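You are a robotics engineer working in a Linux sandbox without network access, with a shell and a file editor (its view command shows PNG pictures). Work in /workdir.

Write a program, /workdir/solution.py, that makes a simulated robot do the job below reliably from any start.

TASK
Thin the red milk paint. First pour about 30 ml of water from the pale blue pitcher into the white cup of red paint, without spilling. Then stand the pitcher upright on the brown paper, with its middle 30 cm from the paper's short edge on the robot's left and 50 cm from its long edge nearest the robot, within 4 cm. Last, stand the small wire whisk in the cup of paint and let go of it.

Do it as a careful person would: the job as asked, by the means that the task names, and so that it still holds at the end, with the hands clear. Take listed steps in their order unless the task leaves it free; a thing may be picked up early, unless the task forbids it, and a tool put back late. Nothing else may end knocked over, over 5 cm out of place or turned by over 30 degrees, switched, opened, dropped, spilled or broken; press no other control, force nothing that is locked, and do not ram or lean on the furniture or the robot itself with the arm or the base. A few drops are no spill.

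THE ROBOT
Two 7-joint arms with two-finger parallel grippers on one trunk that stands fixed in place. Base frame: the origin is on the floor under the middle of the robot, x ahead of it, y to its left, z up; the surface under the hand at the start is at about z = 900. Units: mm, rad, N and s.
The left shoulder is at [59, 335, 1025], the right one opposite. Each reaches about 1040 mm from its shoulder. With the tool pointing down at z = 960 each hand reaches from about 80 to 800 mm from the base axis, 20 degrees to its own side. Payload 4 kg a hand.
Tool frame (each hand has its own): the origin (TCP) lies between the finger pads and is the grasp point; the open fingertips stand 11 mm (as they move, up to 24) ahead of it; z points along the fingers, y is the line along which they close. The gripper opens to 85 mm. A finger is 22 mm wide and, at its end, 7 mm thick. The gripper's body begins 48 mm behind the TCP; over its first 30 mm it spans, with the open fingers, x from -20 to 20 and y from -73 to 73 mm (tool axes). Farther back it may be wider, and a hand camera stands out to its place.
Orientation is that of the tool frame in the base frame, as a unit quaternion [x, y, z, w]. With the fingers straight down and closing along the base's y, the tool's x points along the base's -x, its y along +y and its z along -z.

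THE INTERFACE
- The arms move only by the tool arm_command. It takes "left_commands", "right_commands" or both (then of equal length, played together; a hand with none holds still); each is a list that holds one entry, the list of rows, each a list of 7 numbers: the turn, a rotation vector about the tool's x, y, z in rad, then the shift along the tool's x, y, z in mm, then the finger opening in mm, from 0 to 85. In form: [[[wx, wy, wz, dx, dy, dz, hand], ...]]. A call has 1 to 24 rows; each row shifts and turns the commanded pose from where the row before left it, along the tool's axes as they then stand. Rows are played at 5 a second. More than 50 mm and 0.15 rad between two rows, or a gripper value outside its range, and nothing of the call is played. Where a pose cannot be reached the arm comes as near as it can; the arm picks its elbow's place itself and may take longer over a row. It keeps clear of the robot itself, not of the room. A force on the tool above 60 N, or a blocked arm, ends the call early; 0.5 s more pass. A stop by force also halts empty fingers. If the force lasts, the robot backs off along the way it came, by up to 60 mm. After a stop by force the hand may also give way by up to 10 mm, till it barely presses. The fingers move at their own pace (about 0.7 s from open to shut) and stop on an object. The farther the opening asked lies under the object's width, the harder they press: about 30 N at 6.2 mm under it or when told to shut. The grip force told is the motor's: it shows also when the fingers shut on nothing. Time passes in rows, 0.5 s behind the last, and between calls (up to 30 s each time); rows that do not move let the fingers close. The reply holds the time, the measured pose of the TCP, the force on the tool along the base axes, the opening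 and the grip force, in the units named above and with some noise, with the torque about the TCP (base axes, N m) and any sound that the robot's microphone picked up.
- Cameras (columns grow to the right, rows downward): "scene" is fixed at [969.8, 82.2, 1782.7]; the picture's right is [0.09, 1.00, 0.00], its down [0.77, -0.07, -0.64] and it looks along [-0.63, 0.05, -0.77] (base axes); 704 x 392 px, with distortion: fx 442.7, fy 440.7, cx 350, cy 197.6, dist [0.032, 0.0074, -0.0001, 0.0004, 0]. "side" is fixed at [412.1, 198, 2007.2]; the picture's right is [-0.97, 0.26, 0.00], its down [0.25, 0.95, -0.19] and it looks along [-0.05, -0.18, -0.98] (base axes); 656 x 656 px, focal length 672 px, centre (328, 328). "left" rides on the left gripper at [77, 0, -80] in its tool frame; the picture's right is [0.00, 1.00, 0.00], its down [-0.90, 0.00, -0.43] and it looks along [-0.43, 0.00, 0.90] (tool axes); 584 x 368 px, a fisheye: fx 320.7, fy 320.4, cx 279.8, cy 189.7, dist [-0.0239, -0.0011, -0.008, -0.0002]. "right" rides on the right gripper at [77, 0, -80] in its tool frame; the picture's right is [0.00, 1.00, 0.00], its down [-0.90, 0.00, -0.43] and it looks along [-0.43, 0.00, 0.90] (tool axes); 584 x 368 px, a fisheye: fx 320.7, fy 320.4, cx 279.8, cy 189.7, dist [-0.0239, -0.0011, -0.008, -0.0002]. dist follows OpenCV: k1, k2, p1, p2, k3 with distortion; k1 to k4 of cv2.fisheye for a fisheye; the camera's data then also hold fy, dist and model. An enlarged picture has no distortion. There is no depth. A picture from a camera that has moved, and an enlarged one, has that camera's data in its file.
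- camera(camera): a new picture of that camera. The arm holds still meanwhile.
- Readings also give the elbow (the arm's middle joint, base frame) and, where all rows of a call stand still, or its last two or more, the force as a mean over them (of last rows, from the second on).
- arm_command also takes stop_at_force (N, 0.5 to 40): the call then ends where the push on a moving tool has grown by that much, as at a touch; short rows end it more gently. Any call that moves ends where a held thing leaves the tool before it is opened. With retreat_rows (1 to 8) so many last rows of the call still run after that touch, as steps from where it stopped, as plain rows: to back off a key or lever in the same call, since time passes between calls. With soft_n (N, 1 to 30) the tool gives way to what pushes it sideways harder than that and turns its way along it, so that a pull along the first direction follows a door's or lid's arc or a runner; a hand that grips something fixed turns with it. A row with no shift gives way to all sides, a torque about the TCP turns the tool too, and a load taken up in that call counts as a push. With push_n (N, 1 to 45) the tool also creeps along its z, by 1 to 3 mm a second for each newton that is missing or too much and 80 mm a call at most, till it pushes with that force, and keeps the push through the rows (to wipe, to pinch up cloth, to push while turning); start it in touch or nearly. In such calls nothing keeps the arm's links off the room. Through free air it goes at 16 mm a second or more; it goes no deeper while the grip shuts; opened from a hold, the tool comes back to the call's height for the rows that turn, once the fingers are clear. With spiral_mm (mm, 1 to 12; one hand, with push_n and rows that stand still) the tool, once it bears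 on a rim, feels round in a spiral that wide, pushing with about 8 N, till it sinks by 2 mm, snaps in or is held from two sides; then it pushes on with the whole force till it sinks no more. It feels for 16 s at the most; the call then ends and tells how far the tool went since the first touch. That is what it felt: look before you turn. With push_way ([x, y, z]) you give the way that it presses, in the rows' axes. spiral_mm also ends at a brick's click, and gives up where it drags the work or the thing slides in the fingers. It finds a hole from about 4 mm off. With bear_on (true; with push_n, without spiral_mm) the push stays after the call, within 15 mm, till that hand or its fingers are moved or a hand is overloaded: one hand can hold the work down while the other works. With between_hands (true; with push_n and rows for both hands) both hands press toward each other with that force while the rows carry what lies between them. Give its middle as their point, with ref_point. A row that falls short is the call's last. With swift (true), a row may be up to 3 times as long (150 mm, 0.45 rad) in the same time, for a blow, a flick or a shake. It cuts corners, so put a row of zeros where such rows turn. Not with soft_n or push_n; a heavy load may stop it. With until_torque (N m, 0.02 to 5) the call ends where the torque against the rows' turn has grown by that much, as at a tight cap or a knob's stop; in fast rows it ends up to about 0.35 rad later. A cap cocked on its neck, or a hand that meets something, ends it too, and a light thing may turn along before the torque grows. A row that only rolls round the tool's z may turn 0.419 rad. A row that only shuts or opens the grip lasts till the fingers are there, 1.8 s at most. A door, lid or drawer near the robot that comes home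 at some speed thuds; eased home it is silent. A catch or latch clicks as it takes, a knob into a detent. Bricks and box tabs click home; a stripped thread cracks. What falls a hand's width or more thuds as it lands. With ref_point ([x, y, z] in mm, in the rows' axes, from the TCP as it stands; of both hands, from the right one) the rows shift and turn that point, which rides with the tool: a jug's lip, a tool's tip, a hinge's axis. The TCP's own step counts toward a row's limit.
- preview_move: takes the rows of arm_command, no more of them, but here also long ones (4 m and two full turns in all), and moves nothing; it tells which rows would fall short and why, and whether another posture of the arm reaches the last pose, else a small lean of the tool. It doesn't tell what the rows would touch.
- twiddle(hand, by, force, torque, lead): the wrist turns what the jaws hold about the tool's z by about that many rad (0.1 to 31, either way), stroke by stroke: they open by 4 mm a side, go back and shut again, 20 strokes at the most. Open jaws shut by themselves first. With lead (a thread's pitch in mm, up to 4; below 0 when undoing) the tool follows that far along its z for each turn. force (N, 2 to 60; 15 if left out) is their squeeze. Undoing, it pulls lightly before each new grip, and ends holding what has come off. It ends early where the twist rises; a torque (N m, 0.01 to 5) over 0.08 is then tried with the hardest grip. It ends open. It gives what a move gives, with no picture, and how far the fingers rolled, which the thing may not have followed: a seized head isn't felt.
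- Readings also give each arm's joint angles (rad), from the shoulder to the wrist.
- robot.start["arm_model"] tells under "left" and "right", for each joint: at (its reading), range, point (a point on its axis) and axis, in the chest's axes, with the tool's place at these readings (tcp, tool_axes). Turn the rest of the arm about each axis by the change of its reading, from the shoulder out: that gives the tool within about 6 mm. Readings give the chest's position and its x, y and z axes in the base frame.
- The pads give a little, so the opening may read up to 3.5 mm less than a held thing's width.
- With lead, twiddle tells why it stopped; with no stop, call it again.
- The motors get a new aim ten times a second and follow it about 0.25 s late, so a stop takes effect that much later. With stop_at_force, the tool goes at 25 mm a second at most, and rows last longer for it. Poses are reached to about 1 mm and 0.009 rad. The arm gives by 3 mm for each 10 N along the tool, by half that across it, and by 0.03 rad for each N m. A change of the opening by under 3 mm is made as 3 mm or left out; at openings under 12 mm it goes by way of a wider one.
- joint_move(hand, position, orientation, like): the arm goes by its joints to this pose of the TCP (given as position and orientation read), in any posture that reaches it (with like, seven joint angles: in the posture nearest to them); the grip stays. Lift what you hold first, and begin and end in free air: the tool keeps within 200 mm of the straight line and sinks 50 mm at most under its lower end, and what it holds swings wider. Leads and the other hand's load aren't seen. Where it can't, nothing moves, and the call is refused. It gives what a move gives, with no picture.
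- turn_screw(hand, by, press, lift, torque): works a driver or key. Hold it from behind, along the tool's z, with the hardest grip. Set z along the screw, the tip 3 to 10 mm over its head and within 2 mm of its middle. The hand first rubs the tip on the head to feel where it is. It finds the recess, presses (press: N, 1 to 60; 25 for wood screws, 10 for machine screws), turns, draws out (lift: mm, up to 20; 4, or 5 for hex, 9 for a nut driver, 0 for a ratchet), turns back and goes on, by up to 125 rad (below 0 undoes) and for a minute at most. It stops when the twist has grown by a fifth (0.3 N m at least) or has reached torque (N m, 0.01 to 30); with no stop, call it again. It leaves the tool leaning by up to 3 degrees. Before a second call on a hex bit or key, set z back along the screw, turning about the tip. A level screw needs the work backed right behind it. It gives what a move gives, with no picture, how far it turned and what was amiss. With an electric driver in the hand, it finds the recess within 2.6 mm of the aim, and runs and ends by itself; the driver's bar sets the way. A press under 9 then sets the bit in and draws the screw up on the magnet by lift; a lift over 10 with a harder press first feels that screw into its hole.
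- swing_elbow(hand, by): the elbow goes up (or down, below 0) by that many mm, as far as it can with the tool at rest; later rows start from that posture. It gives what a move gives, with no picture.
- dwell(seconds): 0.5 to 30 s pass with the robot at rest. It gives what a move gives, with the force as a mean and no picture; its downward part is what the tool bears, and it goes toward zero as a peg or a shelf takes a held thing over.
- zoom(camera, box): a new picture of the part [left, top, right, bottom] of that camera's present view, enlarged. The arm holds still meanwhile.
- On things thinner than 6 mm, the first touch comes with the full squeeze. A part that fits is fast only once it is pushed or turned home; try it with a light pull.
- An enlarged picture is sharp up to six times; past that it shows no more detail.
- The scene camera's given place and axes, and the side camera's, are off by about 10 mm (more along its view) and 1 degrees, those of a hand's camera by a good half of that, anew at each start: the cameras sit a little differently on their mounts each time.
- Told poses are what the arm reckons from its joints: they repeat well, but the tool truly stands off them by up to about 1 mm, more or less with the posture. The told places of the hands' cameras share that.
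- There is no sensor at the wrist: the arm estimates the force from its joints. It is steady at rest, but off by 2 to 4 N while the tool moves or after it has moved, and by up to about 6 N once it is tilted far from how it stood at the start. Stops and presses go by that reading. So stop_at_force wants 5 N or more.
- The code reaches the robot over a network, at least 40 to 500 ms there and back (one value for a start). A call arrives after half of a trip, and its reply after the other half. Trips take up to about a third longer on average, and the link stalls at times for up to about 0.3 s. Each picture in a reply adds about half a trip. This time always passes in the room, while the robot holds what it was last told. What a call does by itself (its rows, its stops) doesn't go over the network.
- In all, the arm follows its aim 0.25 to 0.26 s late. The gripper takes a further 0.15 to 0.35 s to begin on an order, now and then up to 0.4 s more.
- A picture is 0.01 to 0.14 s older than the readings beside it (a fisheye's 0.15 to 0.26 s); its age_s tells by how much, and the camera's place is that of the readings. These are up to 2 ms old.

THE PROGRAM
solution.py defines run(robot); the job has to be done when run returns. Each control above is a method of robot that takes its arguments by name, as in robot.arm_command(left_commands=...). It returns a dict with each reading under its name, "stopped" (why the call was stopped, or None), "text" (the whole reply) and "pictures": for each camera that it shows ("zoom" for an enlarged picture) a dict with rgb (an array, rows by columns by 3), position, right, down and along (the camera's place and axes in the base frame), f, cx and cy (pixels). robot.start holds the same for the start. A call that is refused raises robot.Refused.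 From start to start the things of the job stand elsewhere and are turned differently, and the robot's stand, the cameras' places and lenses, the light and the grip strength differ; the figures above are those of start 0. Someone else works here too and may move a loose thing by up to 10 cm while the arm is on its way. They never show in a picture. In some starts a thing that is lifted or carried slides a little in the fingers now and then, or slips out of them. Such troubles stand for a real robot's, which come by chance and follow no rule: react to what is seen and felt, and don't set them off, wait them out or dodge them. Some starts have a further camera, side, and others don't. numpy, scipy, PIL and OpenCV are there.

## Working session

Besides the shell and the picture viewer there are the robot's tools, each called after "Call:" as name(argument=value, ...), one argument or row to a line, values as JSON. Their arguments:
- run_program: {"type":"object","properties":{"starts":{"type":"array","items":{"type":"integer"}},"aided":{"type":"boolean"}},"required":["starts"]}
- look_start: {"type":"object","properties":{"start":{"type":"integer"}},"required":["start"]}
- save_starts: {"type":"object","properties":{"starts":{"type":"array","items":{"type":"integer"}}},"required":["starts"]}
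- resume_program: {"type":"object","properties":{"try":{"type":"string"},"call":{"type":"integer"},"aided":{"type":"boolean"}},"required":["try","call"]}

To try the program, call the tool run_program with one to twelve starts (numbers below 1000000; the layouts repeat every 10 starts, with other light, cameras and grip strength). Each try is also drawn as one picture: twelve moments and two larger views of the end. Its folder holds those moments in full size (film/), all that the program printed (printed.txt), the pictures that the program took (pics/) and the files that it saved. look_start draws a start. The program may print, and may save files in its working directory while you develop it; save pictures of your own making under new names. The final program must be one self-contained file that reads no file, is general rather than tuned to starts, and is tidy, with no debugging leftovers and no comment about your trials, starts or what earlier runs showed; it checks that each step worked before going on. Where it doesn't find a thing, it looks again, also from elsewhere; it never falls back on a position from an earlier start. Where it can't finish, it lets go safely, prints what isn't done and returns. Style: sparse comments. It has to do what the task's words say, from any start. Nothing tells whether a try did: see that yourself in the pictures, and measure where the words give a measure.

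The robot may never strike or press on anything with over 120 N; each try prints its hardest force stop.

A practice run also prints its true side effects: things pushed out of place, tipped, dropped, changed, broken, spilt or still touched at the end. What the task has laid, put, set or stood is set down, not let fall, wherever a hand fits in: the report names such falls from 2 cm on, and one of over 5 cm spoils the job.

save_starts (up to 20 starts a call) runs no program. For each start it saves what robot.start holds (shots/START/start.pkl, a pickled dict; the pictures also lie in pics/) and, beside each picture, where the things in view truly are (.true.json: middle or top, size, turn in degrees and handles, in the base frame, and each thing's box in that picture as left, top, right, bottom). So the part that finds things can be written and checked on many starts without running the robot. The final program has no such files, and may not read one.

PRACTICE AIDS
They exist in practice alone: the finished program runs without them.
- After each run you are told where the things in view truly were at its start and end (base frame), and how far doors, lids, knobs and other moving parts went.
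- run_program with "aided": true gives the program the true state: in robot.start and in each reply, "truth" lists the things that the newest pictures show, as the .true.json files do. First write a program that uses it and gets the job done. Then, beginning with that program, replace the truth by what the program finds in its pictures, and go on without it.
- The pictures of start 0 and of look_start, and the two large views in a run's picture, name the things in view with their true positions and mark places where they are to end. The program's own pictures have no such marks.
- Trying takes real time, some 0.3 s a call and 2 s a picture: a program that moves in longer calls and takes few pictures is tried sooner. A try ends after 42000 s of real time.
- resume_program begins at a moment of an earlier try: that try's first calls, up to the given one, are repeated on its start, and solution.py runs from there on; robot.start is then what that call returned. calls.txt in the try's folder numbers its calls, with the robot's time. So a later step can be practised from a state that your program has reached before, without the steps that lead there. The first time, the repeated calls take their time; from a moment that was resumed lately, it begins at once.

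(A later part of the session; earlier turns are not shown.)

```bash
cd /workdir; ls; ls dev src runs; cat src/a_base.py
```

```text
__pycache__
dev
pics
runs
shots
solution.py
src
start0
dev:
e1.py
e10.py
e11.py
e12.py
e13.py
e14.py
e15.py
e2.py
e3.py
e4.py
e5.py
e6.py
e7.py
e8.py
e9.py
e9lib.py
kin.py
lib0.py
m.png
mk.sh
mkvar.py
mock.py
mont.py
par.py
quiet.py
resume.py
sc_a.png
sc_b.png
show.sh
summ.py
survey.pkl
t1.py
t2.py
t3.py
t4.py
t5.py
t6.py
t7.py
truthlib.py
var.sh

runs:
002_start5
003_start0
004_start0
005_start0
006_start5
007_start5
008_start5
009_start5
010_start8
011_start8
012_start4
012_start8
013_start20
013_start21
013_start22
013_start23
013_start24
013_start25
013_start26
013_start27
013_start28
013_start29
014_start4
015_start4
016_start4
017_start4
018_start4
019_start4
020_start4
021_start4
023_start24
023_start4
023_start44
023_start94
024_start14
024_start24

src:
a_base.py
b_view.py
d_plan.py
"""Thin the red paint: pour 30 ml from the pitcher, stand the pitcher on the paper, stand the whisk in the cup."""
import copy

import cv2
import numpy as np
from scipy import ndimage, optimize

UP = np.array([0.0, 0.0, 1.0])
TABLE = 900.0
HANDS = ("left", "right")
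rad = np.radians


class Trouble(Exception):
    """A step could not be done."""


# ---------------------------------------------------------------- geometry (poses are 4 x 4, also stacked)

def unit(v):
    v = np.asarray(v, float)
    return v / (np.linalg.norm(v, axis=-1, keepdims=True) + 1e-12)


def norm(v):
    return np.linalg.norm(v, axis=-1)


def wrap(angle):
    return (angle + np.pi) % (2 * np.pi) - np.pi


def heading(angle):
    angle = np.asarray(angle, float)
    return np.stack([np.cos(angle), np.sin(angle), 0 * angle], -1)


def skew(v):
    x, y, z = np.moveaxis(v, -1, 0)
    o = 0 * x
    return np.stack([o, -z, y, z, o, -x, -y, x, o], -1).reshape(v.shape[:-1] + (3, 3))


def rotation(w):
    w = np.asarray(w, float)
    angle, k = norm(w)[..., None, None], skew(unit(w))
    return np.eye(3) + np.sin(angle) * k + (1 - np.cos(angle)) * k @ k


def rotvec(R):
    v = np.stack([R[..., 2, 1] - R[..., 1, 2], R[..., 0, 2] - R[..., 2, 0], R[..., 1, 0] - R[..., 0, 1]], -1)
    return unit(v) * np.arctan2(norm(v), np.trace(R, axis1=-2, axis2=-1) - 1)[..., None]


def about(axis, angle):
    return rotation(np.multiply.outer(angle, np.eye(3)["xyz".index(axis)]))


def pose(p=(0, 0, 0), R=np.eye(3)):
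    p = np.asarray(p, float)
    T = np.zeros(np.broadcast_shapes(p.shape[:-1], R.shape[:-2]) + (4, 4))
    T[..., :3, :3], T[..., :3, 3], T[..., 3, 3] = R, p, 1
    return T


def place_of(T):
    return T[..., :3, 3]


def axes_of(T):
    return T[..., :3, :3]


def shifted(T, by):
    return pose(place_of(T) + by, axes_of(T))


def carry(T, points):
    return points @ np.swapaxes(axes_of(T), -1, -2) + place_of(T)[..., None, :]


inv = np.linalg.inv


def turn_between(A, B):
    return rotvec(np.swapaxes(axes_of(A), -1, -2) @ axes_of(B))


def blend(A, B, steps):
    """Poses after A up to B, along a new first axis."""
    t = np.arange(1, steps + 1) / steps
    A, B = np.broadcast_arrays(A, B)
    return pose(place_of(A) + np.multiply.outer(t, place_of(B) - place_of(A)),
                axes_of(A) @ rotation(np.multiply.outer(t, turn_between(A, B))))


def quaternion(R):
    m = R + R.T - np.trace(R) * np.eye(3)
    v = np.array([R[2, 1] - R[1, 2], R[0, 2] - R[2, 0], R[1, 0] - R[0, 1]])
    return np.linalg.eigh(np.block([[m, v[:, None]], [v, np.trace(R)]]))[1][:, -1]


def from_quaternion(q):
    q = unit(q)
    k = skew(q[:3])
    return np.eye(3) + 2 * q[3] * k + 2 * k @ k


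# ---------------------------------------------------------------- the arms

HAND_BALLS = np.array([[0, 4, 4, 13], [0, -4, 4, 13], [0, 10, -22, 15], [0, -10, -22, 15], [0, 24, -62, 22], [0, -24, -62, 22],
                       [0, 0, -105, 42], [0, 0, -155, 46], [77, 0, -85, 26], [58, 22, -178, 28], [58, -22, -178, 28]], float)
HAND_SPREAD = np.outer([0.5, -0.5, 0.5, -0.5, 0.34, -0.34, 0, 0, 0, 0, 0], [0, 1, 0])
LINK_BALLS = [(1, 3, t, 50) for t in np.linspace(0, 1, 7)] + [(3, 5, t, 47) for t in np.linspace(0.2, 1, 5)] \
    + [(5, 6, t, 46) for t in (0.35, 0.7)]
BALL_RADII = np.r_[[b[3] for b in LINK_BALLS], HAND_BALLS[:, 3]]
FINGERS = len(LINK_BALLS) + np.arange(4)
TRUNK_RADIUS = 45
CAMERA = pose([77, 0, -80], np.array([[0, 1, 0], unit([-0.9025, 0, -0.4308]), unit([-0.4308, 0, 0.9025])]).T)


class Arm:
    """Kinematics of one arm, for many postures at once."""

    def __init__(self, start, name):
        model = start["arm_model"][name]
        chest = pose(start["chest position"], np.array(start["chest axes"]).T)
        self.at = np.array(model["at"])
        self.low, self.high = np.array(model["range"]).T
        self.points = carry(chest, np.array(model["point"]))
        self.axes = unit(np.array(model["axis"]) @ axes_of(chest).T)
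        self.cross = skew(self.axes)
        self.tool = chest @ pose(model["tcp"], from_quaternion(quaternion(np.array(model["tool_axes"]).T)))
        self.shoulder = self.points[1]
        self.rng = np.random.default_rng(0)

    def forward(self, q):
        d = (q - self.at)[..., None, None]
        turns = np.eye(3) + np.sin(d) * self.cross + (1 - np.cos(d)) * (self.cross @ self.cross)
        R, t = np.tile(np.eye(3), (len(q), 1, 1)), np.zeros((len(q), 3))
        points, axes = np.empty((2, len(q), 7, 3))
        for i in range(7):
            points[:, i], axes[:, i] = R @ self.points[i] + t, R @ self.axes[i]
            R = R @ turns[:, i]
            t = points[:, i] - R @ self.points[i]
        return pose(t, R) @ self.tool, points, axes

    def solve(self, goal, q, rounds, margin=0.0):
        """Least joint change from q to each goal; also tells which goals were reached."""
        for i in range(rounds + 1):
            T, points, axes = self.forward(q)
            miss = np.c_[(place_of(goal) - place_of(T)) / 300, rotvec(axes_of(goal) @ np.swapaxes(axes_of(T), 1, 2))]
            if i == rounds:
                return q, norm(miss) < 0.008
            miss *= np.minimum(1, 0.5 / (norm(miss) + 1e-9))[:, None]
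            J = np.concatenate([np.cross(axes, place_of(T)[:, None] - points) / 300, axes], 2)
            push = (J @ miss[..., None])[..., 0]
            J[((q <= self.low + margin) & (push < 0)) | ((q >= self.high - margin) & (push > 0))] = 0
            step = J @ np.linalg.solve(np.swapaxes(J, 1, 2) @ J + 0.001 * np.eye(6), miss[..., None])
            q = np.clip(q + step[..., 0], self.low + margin, self.high - margin)

    def postures(self, goals, near, tries):
        """Different postures that reach the goals, with the index of each one's goal."""
        index = np.repeat(np.arange(len(goals)), tries)
        q = self.rng.uniform([-1.6, -0.3, -1.3, 0.5, -2.8, -1.9, -2.9], [2.2, 1.2, 1.3, 2, 2.8, 1.9, 2.9], (len(index), 7))
        q[::tries] = near
        q, reached = self.solve(goals[index], q, 25, 0.07)
        return q[reached], index[reached]

    def slack(self, q):
        return np.minimum(q - self.low, self.high - q).min(-1)

    def balls(self, q, opening=85.0):
        T, points, _ = self.forward(q)
        links = np.stack([points[:, a] * (1 - t) + points[:, b] * t for a, b, t, _ in LINK_BALLS], 1)
        return np.concatenate([links, carry(T, HAND_BALLS[:, :3] + opening * HAND_SPREAD)], 1)

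    def own_gap(self, balls):
        """Clearance from the trunk, from the arm's own foot and from its upper arm."""
        trunk = norm(balls[..., :2]) - BALL_RADII - TRUNK_RADIUS
        outer, radii = balls[:, 11:], BALL_RADII[11:]
        foot = np.linspace(self.shoulder - 200 * UP, self.shoulder, 4)
        inner = np.concatenate([np.broadcast_to(foot, (len(balls), 4, 3)), balls[:, 1:4]], 1)
        return np.minimum(trunk.min(1), (norm(outer[:, :, None] - inner[:, None]).min(2) - radii - 50).min(1))


def gap_between(balls, radii, others, other_radii):
    squares = (balls ** 2).sum(-1)[..., None] + (others ** 2).sum(-1) - 2 * balls @ others.T
    return (np.sqrt(np.maximum(squares, 0)) - radii[:, None] - other_radii).min((-1, -2))


# ---------------------------------------------------------------- the link to the robot

class Body:
    def __init__(self, robot):
        self.robot = robot
        self.now = dict(robot.start)
        self.arms = {hand: Arm(robot.start, hand) for hand in HANDS}
        self.asked = {hand: min(85.0, self.now[hand + "_opening"]) for hand in HANDS}
        self.mount_error = {hand: np.zeros(6) for hand in HANDS}

    def call(self, name, **arguments):
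        reply = getattr(self.robot, name)(**arguments)
        self.now.update(reply)
        return reply

    def tool(self, hand):
        return pose(self.now[hand + "_position"], from_quaternion(self.now[hand + "_orientation"]))

    def joints(self, hand):
        return np.array(self.now[hand + "_joint angles"])

    def balls(self, hand):
        return self.arms[hand].balls(self.joints(hand)[None], self.opening(hand))[0]

    def opening(self, hand):
        return self.now[hand + "_opening"]

    def force(self, hand):
        return np.array(self.now[hand + "_contact_force"])

    def wait(self, seconds):
        return self.call("dwell", seconds=seconds)

    def rows(self, hand, start, path):
        steps = inv(np.concatenate([start[None], path[:-1]])) @ path
        return np.c_[rotvec(axes_of(steps)), place_of(steps), np.full(len(path), self.asked[hand])].tolist()

    def follow(self, hand, waypoints, step=35.0, turn=0.1, ease=False, start=None, **options):
        """Runs the tool through the waypoints, reckoned from start if given; tells why it stopped early, or None."""
        start = self.tool(hand) if start is None else start
        path = paced(np.concatenate([start[None], np.reshape(waypoints, (-1, 4, 4))]), step, turn, ease)
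        for first in range(0, len(path), 24):
            part = path[first:first + 24]
            reply = self.call("arm_command", **{hand + "_commands": [self.rows(hand, start, part)]}, **options)
            if reply["stopped"]:
                return reply["stopped"]
            start = part[-1]
            miss = inv(start) @ self.tool(hand)
            if norm(place_of(miss)) > 14 or norm(rotvec(axes_of(miss))) > 0.08:
                return "out of reach"
        return None

    def shift(self, hand, by, step, **options):
        return self.follow(hand, [shifted(self.tool(hand), by)], step, **options)

    def set_fingers(self, hand, opening):
        self.asked[hand] = float(opening)
        self.call("arm_command", **{hand + "_commands": [[[0, 0, 0, 0, 0, 0, float(opening)]] * 2]})

    def jump(self, hand, q):
        """Goes to a posture by the joints; tells whether it got there."""
        goal = self.arms[hand].forward(q[None])[0][0]
        try:
            reply = self.call("joint_move", hand=hand, position=place_of(goal).tolist(),
                              orientation=quaternion(axes_of(goal)).tolist(), like=q.tolist())
        except self.robot.Refused:
            return False
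        return not reply["stopped"] and norm(place_of(self.tool(hand)) - place_of(goal)) < 10

    def look(self, camera):
        return self.view(camera, self.call("camera", camera=camera)["pictures"][camera])

    def zoom(self, camera, box):
        return self.view(camera, self.call("zoom", camera=camera, box=[int(v) for v in box])["pictures"]["zoom"])

    def view(self, camera, picture):
        if camera not in HANDS:
            return View(picture, camera)
        return View(picture, camera, self.mount_error[camera], self.tool(camera), self.opening(camera))


def paced(waypoints, step, turn, ease):
    """Rows of even length along the waypoints, shorter at each call's ends if eased."""
    A, B = waypoints[:-1], waypoints[1:]
    turns = turn_between(A, B)
    lengths = np.maximum(norm(place_of(B) - place_of(A)) / step, norm(turns) / turn) + 1e-9
    marks = np.r_[0, np.cumsum(lengths)]
    count = int(np.ceil(marks[-1]))
    while True:
        k = np.arange(count)
        to_end = np.minimum(np.minimum(k % 24, 23 - k % 24), count - 1 - k)
        weights = np.minimum(1, (to_end + 1) / 4) if ease else np.ones(count)
        if weights.sum() >= marks[-1]:
            break
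        count += 1
    at = np.cumsum(weights) / weights.sum() * marks[-1]
    i = np.clip(np.searchsorted(marks, at) - 1, 0, len(A) - 1)
    t = ((at - marks[i]) / lengths[i])[:, None]
    return pose(place_of(A)[i] * (1 - t) + place_of(B)[i] * t, axes_of(A)[i] @ rotation(turns[i] * t))


def other(hand):
    return HANDS[1 - HANDS.index(hand)]
```

```bash
cd /workdir; cat src/b_view.py src/d_plan.py; cat dev/e13.py dev/e15.py dev/par.py dev/mkvar.py
```

```text
# ---------------------------------------------------------------- pictures

class View:
    """A picture with its camera; a hand camera's pose is corrected by its mount error."""

    def __init__(self, picture, camera, mount_error=np.zeros(6), tool=None, opening=0.0):
        self.rgb = np.ascontiguousarray(picture["rgb"]).astype(np.float32)
        self.camera, self.mount_error, self.tool, self.opening = camera, mount_error, tool, opening
        self.told = pose(picture["position"], np.array([picture[k] for k in ("right", "down", "along")], float).T)
        self.focal = np.array([picture["f"], picture.get("fy", picture["f"])], float)
        self.centre = np.array([picture["cx"], picture["cy"]], float) - 0.5
        self.model, self.dist = picture.get("model"), picture.get("dist")
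        self.size = np.array(self.rgb.shape[1::-1])
        self.cache = {}

    def pose(self, error=None):
        error = self.mount_error if error is None else error
        if self.tool is None:
            return self.told
        axes = axes_of(self.tool)
        return pose(place_of(self.told) + axes @ error[:3], rotation(axes @ error[3:]) @ axes_of(self.told))

    @property
    def eye(self):
        return place_of(self.pose())

    def project(self, points):
        T = self.pose()
        local = (points - place_of(T)) @ axes_of(T)
        xy, z = local[..., :2], local[..., 2:]
        if self.model == "fisheye":
            angle = np.minimum(np.arctan2(norm(xy)[..., None], z), 1.35)
            xy = unit(xy) * angle * np.polyval(np.r_[self.dist[::-1], 1], angle ** 2)
        else:
            xy = xy / np.maximum(z, 1e-3)
            if self.model == "radial":
                k1, k2, _, _, k3 = self.dist
                xy = xy * np.polyval([k3, k2, k1, 1], np.minimum(norm(xy)[..., None] ** 2, 2))
        return xy * self.focal + self.centre

    def rays(self, pixels):
        xy = (np.asarray(pixels, float) - self.centre) / self.focal
        seen = norm(xy)[..., None]
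        r = seen
        if self.model:
            terms = np.r_[self.dist[::-1], 1] if self.model == "fisheye" else [self.dist[4], self.dist[1], self.dist[0], 1]
            for _ in range(8):
                r = seen / np.polyval(terms, np.minimum(r ** 2, 2))
        angle = r if self.model == "fisheye" else np.arctan(r)
        return np.concatenate([unit(xy) * np.sin(angle), np.cos(angle)], -1) @ axes_of(self.pose()).T

    def on_plane(self, pixels, height):
        rays = self.rays(pixels)
        return self.eye + rays * (height - self.eye[2]) / np.minimum(rays[..., 2:], -1e-3)

    def sample(self, image, pixels, outside=0.0):
        flat = np.clip(pixels, -99, 9999).reshape(-1, 2).astype(np.float32)
        padded = np.resize(flat, (-(-len(flat) // 1024), 1024, 2))
        values = cv2.remap(image, padded, None, cv2.INTER_LINEAR, borderValue=(outside,) * 3)
        return values.reshape((-1,) + image.shape[2:])[:len(flat)].reshape(pixels.shape[:-1] + image.shape[2:])

    @property
    def free(self):
        """1 where the picture is not taken up by the hand's own fingers."""
        if "free" not in self.cache:
            mask = np.ones(self.rgb.shape[:2], np.float32)
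            mask[[0, -1]], mask[:, [0, -1]] = 0, 0
            half = self.opening / 2
            boxes = [(15, half - 4, half + 15, -25, 28), (22, half - 6, half + 38, -60, -15), (24, -5, half, -60, -36)]
            for x, y0, y1, z0, z1 in boxes if self.tool is not None else []:
                for side in (1, -1):
                    grid = np.meshgrid([-x, 0, x], side * np.linspace(y0, y1, 3), np.linspace(z0, z1, 3))
                    corners = self.project(carry(self.tool, np.stack(grid, -1).reshape(-1, 3)))
                    cv2.fillConvexPoly(mask, cv2.convexHull(np.clip(corners, -4000, 4000).astype(np.int32)), 0)
            self.cache["free"] = mask
        return self.cache["free"]

    def usable(self, pixels):
        return self.sample(self.free, pixels) > 0.99

    def box_round(self, points, margin=0.0):
        pixels = self.project(points)
        return np.r_[np.maximum(pixels.min(0) - margin, 0), np.minimum(pixels.max(0) + margin, self.size)]


def camera_poses(eye, target, rolls):
    """Tool poses that put the hand's camera at eye, looking at target."""
    along = unit(target - eye)
    right = unit(np.cross(along, [-1.0, 0, 0.3]))
    R = np.stack([right, np.cross(along, right), along], -1)
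    return pose(eye, R[..., None, :, :] @ about("z", np.asarray(rolls, float))).reshape(-1, 4, 4) @ inv(CAMERA)



# ---------------------------------------------------------------- planning

# The pitcher's frame: origin under the body's axis, x toward the spout.
JUG_HEIGHTS = np.array([0, 15, 30, 50, 60, 75, 90, 105, 115, 128, 141.0])
JUG_RADII = np.array([42, 53, 62, 67, 67, 63, 57, 50, 48, 49, 54.0])
JUG_LIP = np.array([68, 0, 148.0])
JUG_HANDLE = np.array([[-68, 0, 47], [-92, 0, 55], [-105, 0, 78], [-107, 0, 105], [-102, 0, 130], [-91, 0, 142], [-58, 0, 131.0]])
JUG_BALLS = np.array([[0, 0, 68, 66], [0, 0, 110, 50], [45, 0, 131, 15], [61, 0, 143, 7]]
                     + [[*(33 * heading(a) + 25 * UP), 26] for a in np.arange(8) * np.pi / 4]
                     + [[*(42 * heading(a) + 48 * UP), 26] for a in np.arange(8) * np.pi / 4]
                     + [[*(46 * heading(a) + 136 * UP), 10] for a in np.arange(10) * np.pi / 5]
                     + [[*p, 11] for p in JUG_HANDLE])
CARRY_HEIGHT = 40.0
SAFE_TILT = rad(30)
MOST_TILT = rad(95)


def jug_pose(xy, yaw, height=0.0):
    return pose([xy[0], xy[1], TABLE + height], about("z", yaw))


def jug_grip(side, lean):
    """The tool in the pitcher's frame: one finger in the neck, the other behind the handle."""
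    down = np.array([[0, side, 0], [side, 0, 0], [0, 0, -1.0]]).T
    return pose([-80, 0, 117], about("y", rad(15)) @ down @ about("y", lean))


def pouring(cup, yaw, tilt):
    """The pitcher's pose at a tilt, with its lip over the cup and its belly clear of the rim."""
    yaw, tilt = np.broadcast_arrays(yaw, tilt)
    back = np.interp(np.degrees(tilt), [0, 30, 50, 60], [100, 55, 20, 12])
    high = np.interp(np.degrees(tilt), [0, 30, 45, 60, 75], [200, 175, 150, 122, 105])
    R = about("z", yaw) @ about("y", tilt)
    return pose(np.r_[cup[:2], TABLE] - heading(yaw) * back[..., None] + high[..., None] * UP - R @ JUG_LIP, R)


def jug_angles(J):
    return np.arctan2(-J[..., 0, 1], J[..., 1, 1]), np.arctan2(-J[..., 2, 0], J[..., 2, 2])


def jug_route(A, B, swing, bow, steps=12):
    """Pitcher poses from A to B, turning by swing about the upright and bowing sideways; it never rolls."""
    t = (np.arange(1, steps + 1) / steps)[:, None]
    (yaw, tilt_a), (_, tilt_b) = jug_angles(A), jug_angles(B)
    tilt = np.maximum(tilt_a * np.minimum(1, 3 - 3 * t), tilt_b * np.minimum(1, 3 * t))
    R = about("z", yaw + swing * t) @ about("y", tilt)
    middle = np.array([0, 0, 55.0])
    a, b = place_of(A) + axes_of(A) @ middle, place_of(B) + axes_of(B) @ middle
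    aside = np.cross(UP, unit(b - a)) * np.asarray(bow)[..., None]
    return pose(a + (b - a) * t[..., None] + aside * np.sin(np.pi * t)[..., None] - R @ middle, R)


class Room:
    """Distances to whatever stands on the table, from a map of heights."""
    CELL = 10.0
    LOW = np.array([60.0, -620.0, TABLE])
    SHAPE = (92, 136, 30)

    def __init__(self, heights):
        self.heights, self.balls, self.radii = heights, np.array([[0, 0, -9e3]]), np.zeros(1)
        solid = np.arange(self.SHAPE[2]) * self.CELL <= heights[..., None]
        self.field = ndimage.distance_transform_edt(~solid).astype(np.float32) * self.CELL

    def beside(self, balls, radii):
        """The same room with these balls in it."""
        room = copy.copy(self)
        room.balls = np.concatenate([self.balls, balls.reshape(-1, 3)])
        room.radii = np.r_[self.radii, np.broadcast_to(radii, balls.shape[:-1]).ravel()]
        return room

    @classmethod
    def floor(cls):
        return cls.LOW + np.stack(np.meshgrid(*map(np.arange, cls.SHAPE[:2]), 0, indexing="ij"), -1)[:, :, 0] * cls.CELL

    def changed(self, xy, radius, height):
        return Room(np.where(norm(self.floor()[..., :2] - xy[:2]) < radius, height, self.heights))

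    def gap(self, points, radii):
        at = (points - self.LOW) / self.CELL
        inside = np.clip(at, 0, np.array(self.SHAPE) - 1)
        distance = ndimage.map_coordinates(self.field, np.moveaxis(inside, -1, 0), order=1)
        standing = (np.hypot(distance, norm(at - inside) * self.CELL) - radii).min(-1)
        return np.minimum(standing, gap_between(points, radii, self.balls, self.radii))


def ease_of(arm, q, room, fingers=True, opening=85.0):
    """How well a posture keeps off joint limits, full stretch and obstacles: below 0 is unfit, 1 is ample."""
    balls = arm.balls(q, opening)
    keep = np.ones(len(BALL_RADII), bool)
    keep[:3], keep[FINGERS] = False, fingers
    return np.min([(arm.slack(q) - 0.08) / 0.25, (np.abs(q[:, 3]) - 0.3) / 0.4, (arm.own_gap(balls) - 25) / 50,
                   (room.gap(balls[:, keep], BALL_RADII[keep]) - 12) / 40, np.ones(len(q))], 0)


def track(arm, q, path, room, fingers=True, opening=85.0):
    """Follows tool paths (steps x ways) as the arm would; gives the postures and each way's least ease."""
    postures, ease = np.tile(q, (len(path), 1, 1)), np.ones(len(q))
    q = q.copy()
    for step, goals in enumerate(path):
        live = np.flatnonzero(ease > 0)
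        if len(live):
            new, reached = arm.solve(goals[live], q[live], 4)
            reached &= np.abs(new - q[live]).max(1) < 0.9
            ease[live] = np.minimum(ease[live], np.where(reached, ease_of(arm, new, room, fingers, opening), -1))
            q[live] = new
        postures[step] = q
    return postures, ease


def combinations(*lists):
    return [grid.ravel() for grid in np.meshgrid(*lists, indexing="ij")]


def best(score, count):
    order = np.argsort(-score)[:count]
    return order[score[order] > -9]

def reach_plan(b,hand,paths,room,cost=0):
    # paths: steps x ways, from the high pose to the work pose
    arm=b.arms[hand]; q,i=arm.postures(paths[-1],b.joints(hand),12)
    qs,e=track(arm,q,paths[::-1][1:,i],room,False)
    return qs[-1],i,e
def high_of(arm,T,back,up=80):
    pre=T@pose([0,0,-back]); return pre,shifted(pre,up*UP+50*unit((arm.shoulder-place_of(pre))*[1,1,0]))
def whisk_in_cup(cup,az,roll,slope=rad(41)):
    R=about('z',az+np.pi)@about('y',slope+0*az)@about('x',roll)
    head=np.r_[cup[:2],TABLE+22]-24*heading(az)
    return pose(head-R@np.array([68.,0,0]),R)
def pick_whisk(b,T,room,cup,azs,H):
    hand='left'; arm=b.arms[hand]; w=T['mini whisk']; y=rad(w['yaw'])
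    W=pose([*w['centre'][:2],TABLE+11],about('z',y)@about('y',-rad(4.5)))
    grips=np.array([pose([-55,0,15],about('y',-rad(WLEAN))@np.array([[s,0,0],[0,-s,0],[0,0,-1.]]).T) for s in(1,-1)])
    G=W@grips; pre,high=high_of(arm,G,130)
    q,i=arm.postures(G,b.joints(hand),12)
    qh,e0=track(arm,q,np.concatenate([blend(G,pre,3),blend(pre,high,2)])[:,i],Room(room.heights*(room.heights>40)),False,30)
    k=best(np.where(e0>0,e0,-99),12); j,az,roll=combinations(k,azs,rad([-75.,-50,0,50,75]))
    over=shifted(whisk_in_cup(cup,az,roll),110*UP)@grips[i[j]]; up=shifted(G,120*UP)[i[j]]
    path=np.concatenate([up[None],blend(up,over,10),blend(over,shifted(over,-110*UP),3)])
    _,e1=track(arm,q[j],path,Room(room.heights*(room.heights>90)).beside(np.r_[carry(H,HAND_BALLS[:,:3]+50*HAND_SPREAD),carry(H,np.array([[0,0,-230.],[0,0,-300]]))],np.r_[HAND_BALLS[:,3],47,47]),False,10); e=np.minimum(e0[j],e1)
    k=best(np.where(e>0,e,-99),10); k=k[travel(b,hand,qh[-1][j[k]],-e[k],room)]; g=grips[i[j[k]]]
    print('whisk az',np.degrees(az[k]),np.degrees(roll[k]),e[k])
    b.set_fingers(hand,30); print(b.follow(hand,[pre[i[j[k]]]])); v=b.look(hand); b.zoom(hand,v.box_round(carry(W,np.array([[-90,0,0],[90,0,0.]])),30))
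    print(b.follow(hand,[W@g@pose([0,0,-20])],step=20),b.follow(hand,[W@g],step=5),b.force(hand)); b.look(hand)
    b.set_fingers(hand,0); print('shut',b.opening(hand),b.force(hand)); b.look(hand)
    print(b.follow(hand,[up[k]],step=15),b.opening(hand),tdict(b.call('camera',camera=hand))['mini whisk'],np.round(place_of(b.tool(hand)@inv(g))))
    return g,az[k],roll[k]
def hold_pose(cup,az,kind,pitch,depth=0):
    d=-heading(az); z=d*np.cos(pitch)-UP*np.sin(pitch); y=np.cross(d,UP); R=np.array([np.cross(y,z),y,z]).T
    if kind=='press':
        contact=np.r_[cup[:2],TABLE+75]-24*d
        return pose(contact+R@np.array([11,0,-2.]),R)
    R=rotation(-d*rad(TAPER))@R
    return pose(np.r_[cup[:2],TABLE+72+depth]-53*y,R)
def cupstate(b,tag,cam='right',box=None):
    r=b.call('zoom',camera=cam,box=box) if box else b.call('camera',camera=cam); c=tdict(r).get('paint cup',{}); w=tdict(r).get('mini whisk',{}); p=tdict(r).get('pale blue pitcher',{})
    print(tag,b.now['time'],'cup',c.get('centre'),c.get('tilt'),c.get('yaw'),'F',b.force('right'),b.opening('right'),'jug',p.get('tilt'),'whisk',w.get('centre'),w.get('tilt'))
    LOG.append((tag,b.now['time'],r['pictures'],b.tool('right'),b.tool('left'),tdict(r))); return r
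def hold(b,cup,az,kind,pitch,room,force):
    hand='right'; arm=b.arms[hand]; H=hold_pose(cup,az,kind,pitch)
    over=shifted(H,35*UP); high=shifted(H,170*UP+60*heading(az))
    q,i,e=reach_plan(b,hand,np.concatenate([high[None],blend(high,H,5)])[:,None],room.changed(cup,70,0))
    k=best(np.where(e>0,e,-99),10); travel(b,hand,q[k],-e[k],room)
    if kind!='press': b.set_fingers(hand,26)
    print(b.follow(hand,[over],step=25)); cupstate(b,'over')
    if kind=='press':
        b.follow(hand,[shifted(H,3*UP)],step=8); b.wait(.5); f0=b.force(hand)[2]
        for k in range(12):
            b.shift(hand,-1.5*UP,2); print('  ',k,np.round(place_of(b.tool(hand))-place_of(H),1),b.force(hand))
            if b.force(hand)[2]-f0>force: break
        H=shifted(H,(3-1.5*(k+1))*UP)
    else:
        print(b.follow(hand,[H],step=8)); b.set_fingers(hand,0); cupstate(b,'shut')
        if force: b.shift(hand,-force*UP,1)
    cupstate(b,'held'); return H
def watch(b,tag,n):
    out=[]
    for i in range(n):
        r=b.call('arm_command',right_commands=[[[0,0,0,0,0,0,b.asked['right']]]]); c=tdict(b.call('camera',camera='right')).get('paint cup',{})
        out.append('%.1f:%d,%d,%d/%d/%d'%(r['time'],*c['centre'],c['tilt'],c['yaw']))
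        if c['tilt']>8: print(tag,*out); raise SystemExit
    print(tag,b.opening('right'),*out)
def unhold(b,H,kind,az):
    hand='right'; watch(b,'before',1)
    if kind=='press':
        b.shift(hand,(place_of(b.tool(hand))[2]-place_of(H)[2]+PRESS_UP)*UP,1.); watch(b,'eased',6)
    else:
        o0=b.opening(hand)
        for o in RELEASE: b.set_fingers(hand,o0+o); watch(b,'open +%d'%o,5)
    b.follow(hand,[shifted(H,40*UP)],step=4); watch(b,'lifted',3)
    b.follow(hand,[shifted(H,60*UP+70*heading(az))],step=15); cupstate(b,'away')
PRESS_UP=3
LOG=[]; WLEAN=0; TAPER=6; RELEASE=[14,20]

import time
def wall_points(cup,az):
    z=np.arange(14,66,.2); a=az[:,None]+rad(np.linspace(-4,4,7))
    return np.r_[cup[:2],TABLE]+heading(a)[:,:,None]*(43+z*.11)[:,None]+z[:,None]*UP,z
def edges(v,cup,az):
    P,z=wall_points(cup,az); px=v.project(P); rgb=v.sample(v.rgb,px).mean(1)+4
    f=ndimage.gaussian_filter1d(np.log(rgb[...,1]/rgb[...,0]),3,axis=1,order=1)
    return z[f.argmax(1)],f.max(1)
def pour_test(b,T,room,cup,V):
    hand='left'; arm=b.arms[hand]; J=truth_jug(T['pale blue pitcher']); full=room.changed(place_of(J),115,160); room=truth_room(T)
    g=jug_grip(-1,rad(-25)); yaw=rad(160); G=J@g; pre,high=high_of(arm,G,80); up=shifted(J,CARRY_HEIGHT*UP)
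    q,_=arm.postures(G[None],b.joints(hand),24); qh,e0=track(arm,q,np.concatenate([blend(G,pre,2),blend(pre,high,2)])[:,None].repeat(len(q),1),room,False)
    at=lambda t: shifted(pouring(cup,yaw,rad(t)),V['fwd']*heading(yaw)+V['high']*UP+8*heading(yaw-np.pi/2))
    path=np.concatenate([up[None],jug_route(up[None],at(30.)[None],np.array([0.]),np.array([100.]))[:,0],at(np.linspace(30,85,6)[1:])])
    _,e1=track(arm,q,(path@g)[:,None].repeat(len(q),1),room,opening=60); e=np.minimum(e0,e1); k=best(np.where(e>0,e,-99),8); print('ease',e[k])
    travel(b,hand,qh[-1][k],-e[k],full); b.follow(hand,[pre]); b.follow(hand,[G],step=12); f0=b.force(hand); b.set_fingers(hand,72); b.set_fingers(hand,0); print('opening',b.opening(hand))
    b.follow(hand,[up@g],step=8); print('lifted',b.opening(hand),b.wait(1)['left_mean force'],f0)
    cup=np.array(cupstate(b,'cup')['truth'] and tdict(b.now).get('paint cup',{'centre':cup})['centre'],float)
    H=hold(b,cup,rad(V['az']),V['kind'],rad(V['pitch']),room,V['force'])
    v=b.look('right'); az=rad(V['az']+180+np.arange(-45,46,10.)+(0 if V['kind']=='press' else -25)); P,_=wall_points(cup,az); box=[int(x) for x in v.box_round(P.reshape(-1,3),25)]
    def level(tag):
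        r=cupstate(b,tag,box=box); return edges(b.view('right',r['pictures']['zoom']),cup,az)[0]
    print(b.follow(hand,np.concatenate([path[1:13],at(np.linspace(30,45,6)[1:])])@g,step=25,turn=.06,ease=True)); z0=level('base'); print(z0); cupstate(b,'45'); t=45.; wet=False
    while t<(47 if DRY else 85):
        t1=t+(V['step'] if wet else 1.); b.follow(hand,[at(t1)@g],turn=.03,start=at(t)@g); t=t1
        d=level('tilt %.1f'%t)-z0; rise=np.median(d); print('    rise %.2f'%rise,np.round(d,1),b.opening(hand),b.force(hand)); c=tdict(b.now).get('paint cup',{})
        wet|=rise>.25
        if wet: cupstate(b,'wide')
        if rise>3.6 or c.get('tilt',0)>4 or time.time()-T0>4500: break
    b.follow(hand,at(np.linspace(t,t-14,5)[1:])@g,turn=.06,start=at(t)@g); print('    rise',np.median(level('back')-z0))
    if c.get('tilt',0)>4: return
    for s in(1,3): b.wait(s); print('    rise',np.median(level('back')-z0))
    b.follow(hand,at(np.linspace(t-14,30,5)[1:])@g,turn=.06); cupstate(b,'30')
    unhold(b,H,V['kind'],rad(V['az']))
def whisk_test(b,T,room,cup,V):
    g,waz,roll=pick_whisk(b,T,room,cup,rad(np.arange(0,360,20.)),hold_pose(cup,rad(V['az']),V['kind'] or 'press',rad(V['pitch'])))
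    if V['kind']: H=hold(b,cup,rad(V['az']),V['kind'],rad(V['pitch']),room,V['force'])
    else: H=hold_pose(cup,rad(250),'press',rad(10)); H=shifted(H,60*UP+130*heading(rad(250))); q,_=b.arms['right'].postures(H[None],b.joints('right'),12); travel(b,'right',q,-ease_of(b.arms['right'],q,room),room)
    cup=np.array(cupstate(b,'cup')['truth'] and tdict(b.now)['paint cup']['centre'],float)
    W=whisk_in_cup(cup,waz,roll)@g; assert not b.follow('left',[shifted(W,110*UP)],step=25); cupstate(b,'over'); b.follow('left',[shifted(W,55*UP)],step=12); cupstate(b,'near'); print(np.round(place_of(shifted(W,55*UP)@inv(g))))
    v=b.view('scene',robot_start['pictures']['scene']); b.zoom('scene',v.box_round(cup[None]+40*UP,70))
    if DRY:
        b.follow('left',[shifted(W,150*UP)])
    else:
        for dz in(35,18,0):
            b.follow('left',[shifted(W,dz*UP)],step=6); cupstate(b,'down %d'%dz); print(b.force('left'))
            if tdict(b.now)['paint cup']['tilt']>6: return
        b.set_fingers('left',25); cupstate(b,'released'); b.follow('left',[W@pose([0,0,-50])],step=12); cupstate(b,'left away'); b.wait(3); cupstate(b,'waited'); b.zoom('scene',v.box_round(cup[None]+40*UP,70))
    if V['kind']: unhold(b,H,V['kind'],rad(V['az']))
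def run(robot):
    global T0,robot_start,RELEASE
    T0=time.time(); robot_start=robot.start
    V=dict(test='pour',kind='press',az=250,pitch=8,force=15,step=1.,fwd=12,high=8,release=[3.5,12]); V.update(VARIANTS[tuple(robot.start['pictures']['scene']['position'])]); print(V); RELEASE=V['release']
    b=Body(robot); T=tdict(robot.start); T.update(tdict(b.call('camera',camera='side' if 'side' in robot.start['pictures'] else 'scene')))
    room=truth_room(T,()); cup=np.array(T['paint cup']['centre'],float)
    try: (pour_test if V['test']=='pour' else whisk_test)(b,T,room,cup,V)
    finally: pickle.dump(LOG,open('log.pkl','wb')); print('real minutes',(time.time()-T0)/60)
DRY=False;VARIANTS={(np.float64(1086.3), np.float64(-295.9), np.float64(2033.0)): {'test': 'whisk', 'kind': None}, (np.float64(934.3), np.float64(211.7), np.float64(1826.0)): {'test': 'whisk'}, (np.float64(868.6), np.float64(-269.3), np.float64(1726.1)): {'test': 'whisk', 'kind': 'pinch', 'pitch': 30, 'force': 1.5}, (np.float64(948.6), np.float64(161.3), np.float64(1814.5)): {'force': 7}, (np.float64(1204.6), np.float64(-121.2), np.float64(2005.6)): {'step': 0.6}, (np.float64(625.3), np.float64(918.9), np.float64(1583.7)): {'step': 1.6}, (np.float64(766.3), np.float64(-370.0), np.float64(1719.6)): {'kind': 'pinch', 'pitch': 30, 'force': 1.5}, (np.float64(891.6), np.float64(663.6), np.float64(1680.9)): {'kind': 'pinch', 'pitch': 45, 'force': 1.5, 'step': 0.6, 'high': 0}, (np.float64(995.5), np.float64(-419.5), np.float64(1978.5)): {'kind': 'pinch', 'pitch': 30, 'force': 0, 'step': 1.6, 'high': -5}}
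import pickle,sys
V={4:dict(test='whisk',kind=None),14:dict(test='whisk'),24:dict(test='whisk',kind='pinch',pitch=30,force=1.5),
 34:dict(force=7),44:dict(step=.6),54:dict(step=1.6),
 74:dict(kind='pinch',pitch=30,force=1.5),84:dict(kind='pinch',pitch=45,force=1.5,step=.6,high=0),94:dict(kind='pinch',pitch=30,force=0,step=1.6,high=-5)}
print('DRY=%s;VARIANTS='%sys.argv[1]+repr({tuple(pickle.load(open(f'shots/{n}/start.pkl','rb'))['pictures']['scene']['position']):v for n,v in V.items()}))
```

```bash
cd /workdir; cat dev/mk.sh dev/show.sh dev/quiet.py dev/e9lib.py dev/truthlib.py; python dev/mkvar.py True > dev/par.py; dev/mk.sh src/a_base.py src/b_view.py src/d_plan.py dev/truthlib.py dev/e9lib.py dev/e13.py dev/par.py dev/e15.py
```

```text
#!/bin/sh
cd /workdir; cat "$@" dev/quiet.py > solution.py; python3 -m py_compile solution.py && echo ok
#!/bin/sh
cd /workdir; for D in runs/$1*; do echo == $D; cat $D/out.txt $D/printed.txt 2>/dev/null | sed 's/ whisk \[31[67].0, 1.0, 912.0\] 4//; s/\.0\([],]\)/\1/g; s/  */ /g; s/ whisk None None//; s/ jug None//; s/ jug 0//' | grep -v '^None$' | cut -c1-${2:-150}; done

import sys as _sys
_run=run
def run(robot):
    out=_sys.stdout; _sys.stdout=open('out.txt','w',buffering=1)
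    try: _run(robot)
    finally: _sys.stdout=out

def travel(body,hand,q,cost,room,busy=None):
    arm=body.arms[hand]; q0=body.joints(hand)
    line=q0+np.multiply.outer(np.linspace(0,1,13)[1:],q-q0)
    balls=arm.balls(line.reshape(-1,7))
    gap=np.min([arm.own_gap(balls),gap_between(balls,BALL_RADII,body.balls(other(hand)),BALL_RADII)-20,room.gap(balls[:,3:],BALL_RADII[3:])-25],0).reshape(12,-1).min(0)
    for i in best(np.where(gap>0,-.2*norm(q-q0)-cost,-99),6):
        if body.jump(hand,q[i]): return i
        print('refused')

import pickle
def truth_room(T,skip=('pale blue pitcher',)):
    F=Room.floor(); H=np.zeros(F.shape[:2])
    for n,t in T.items():
        if n in skip or 'paper' in n or 'size' not in t or 'centre' not in t: continue
        c=np.array(t['centre'],float); s=np.array(t['size'],float)
        if c[2]<900 or len(s)<3: continue
        l=(F-c)@about('z',rad(t.get('yaw',0)))
        m=(np.abs(l[...,0])<s[0]/2+5)&(np.abs(l[...,1])<s[1]/2+5)
        if 'cup' in n or 'bottle' in n: m=norm(l[...,:2])<s[0]/2+5
        H[m]=np.maximum(H[m],c[2]+s[2]/2-900+5)
    return Room(H)
def truth_jug(t):
    y=rad(t['yaw']); return jug_pose(np.array(t['centre'])+23*heading(y),y)
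def tdict(r): return {t['name']:t for t in r.get('truth',[])}
ok
```

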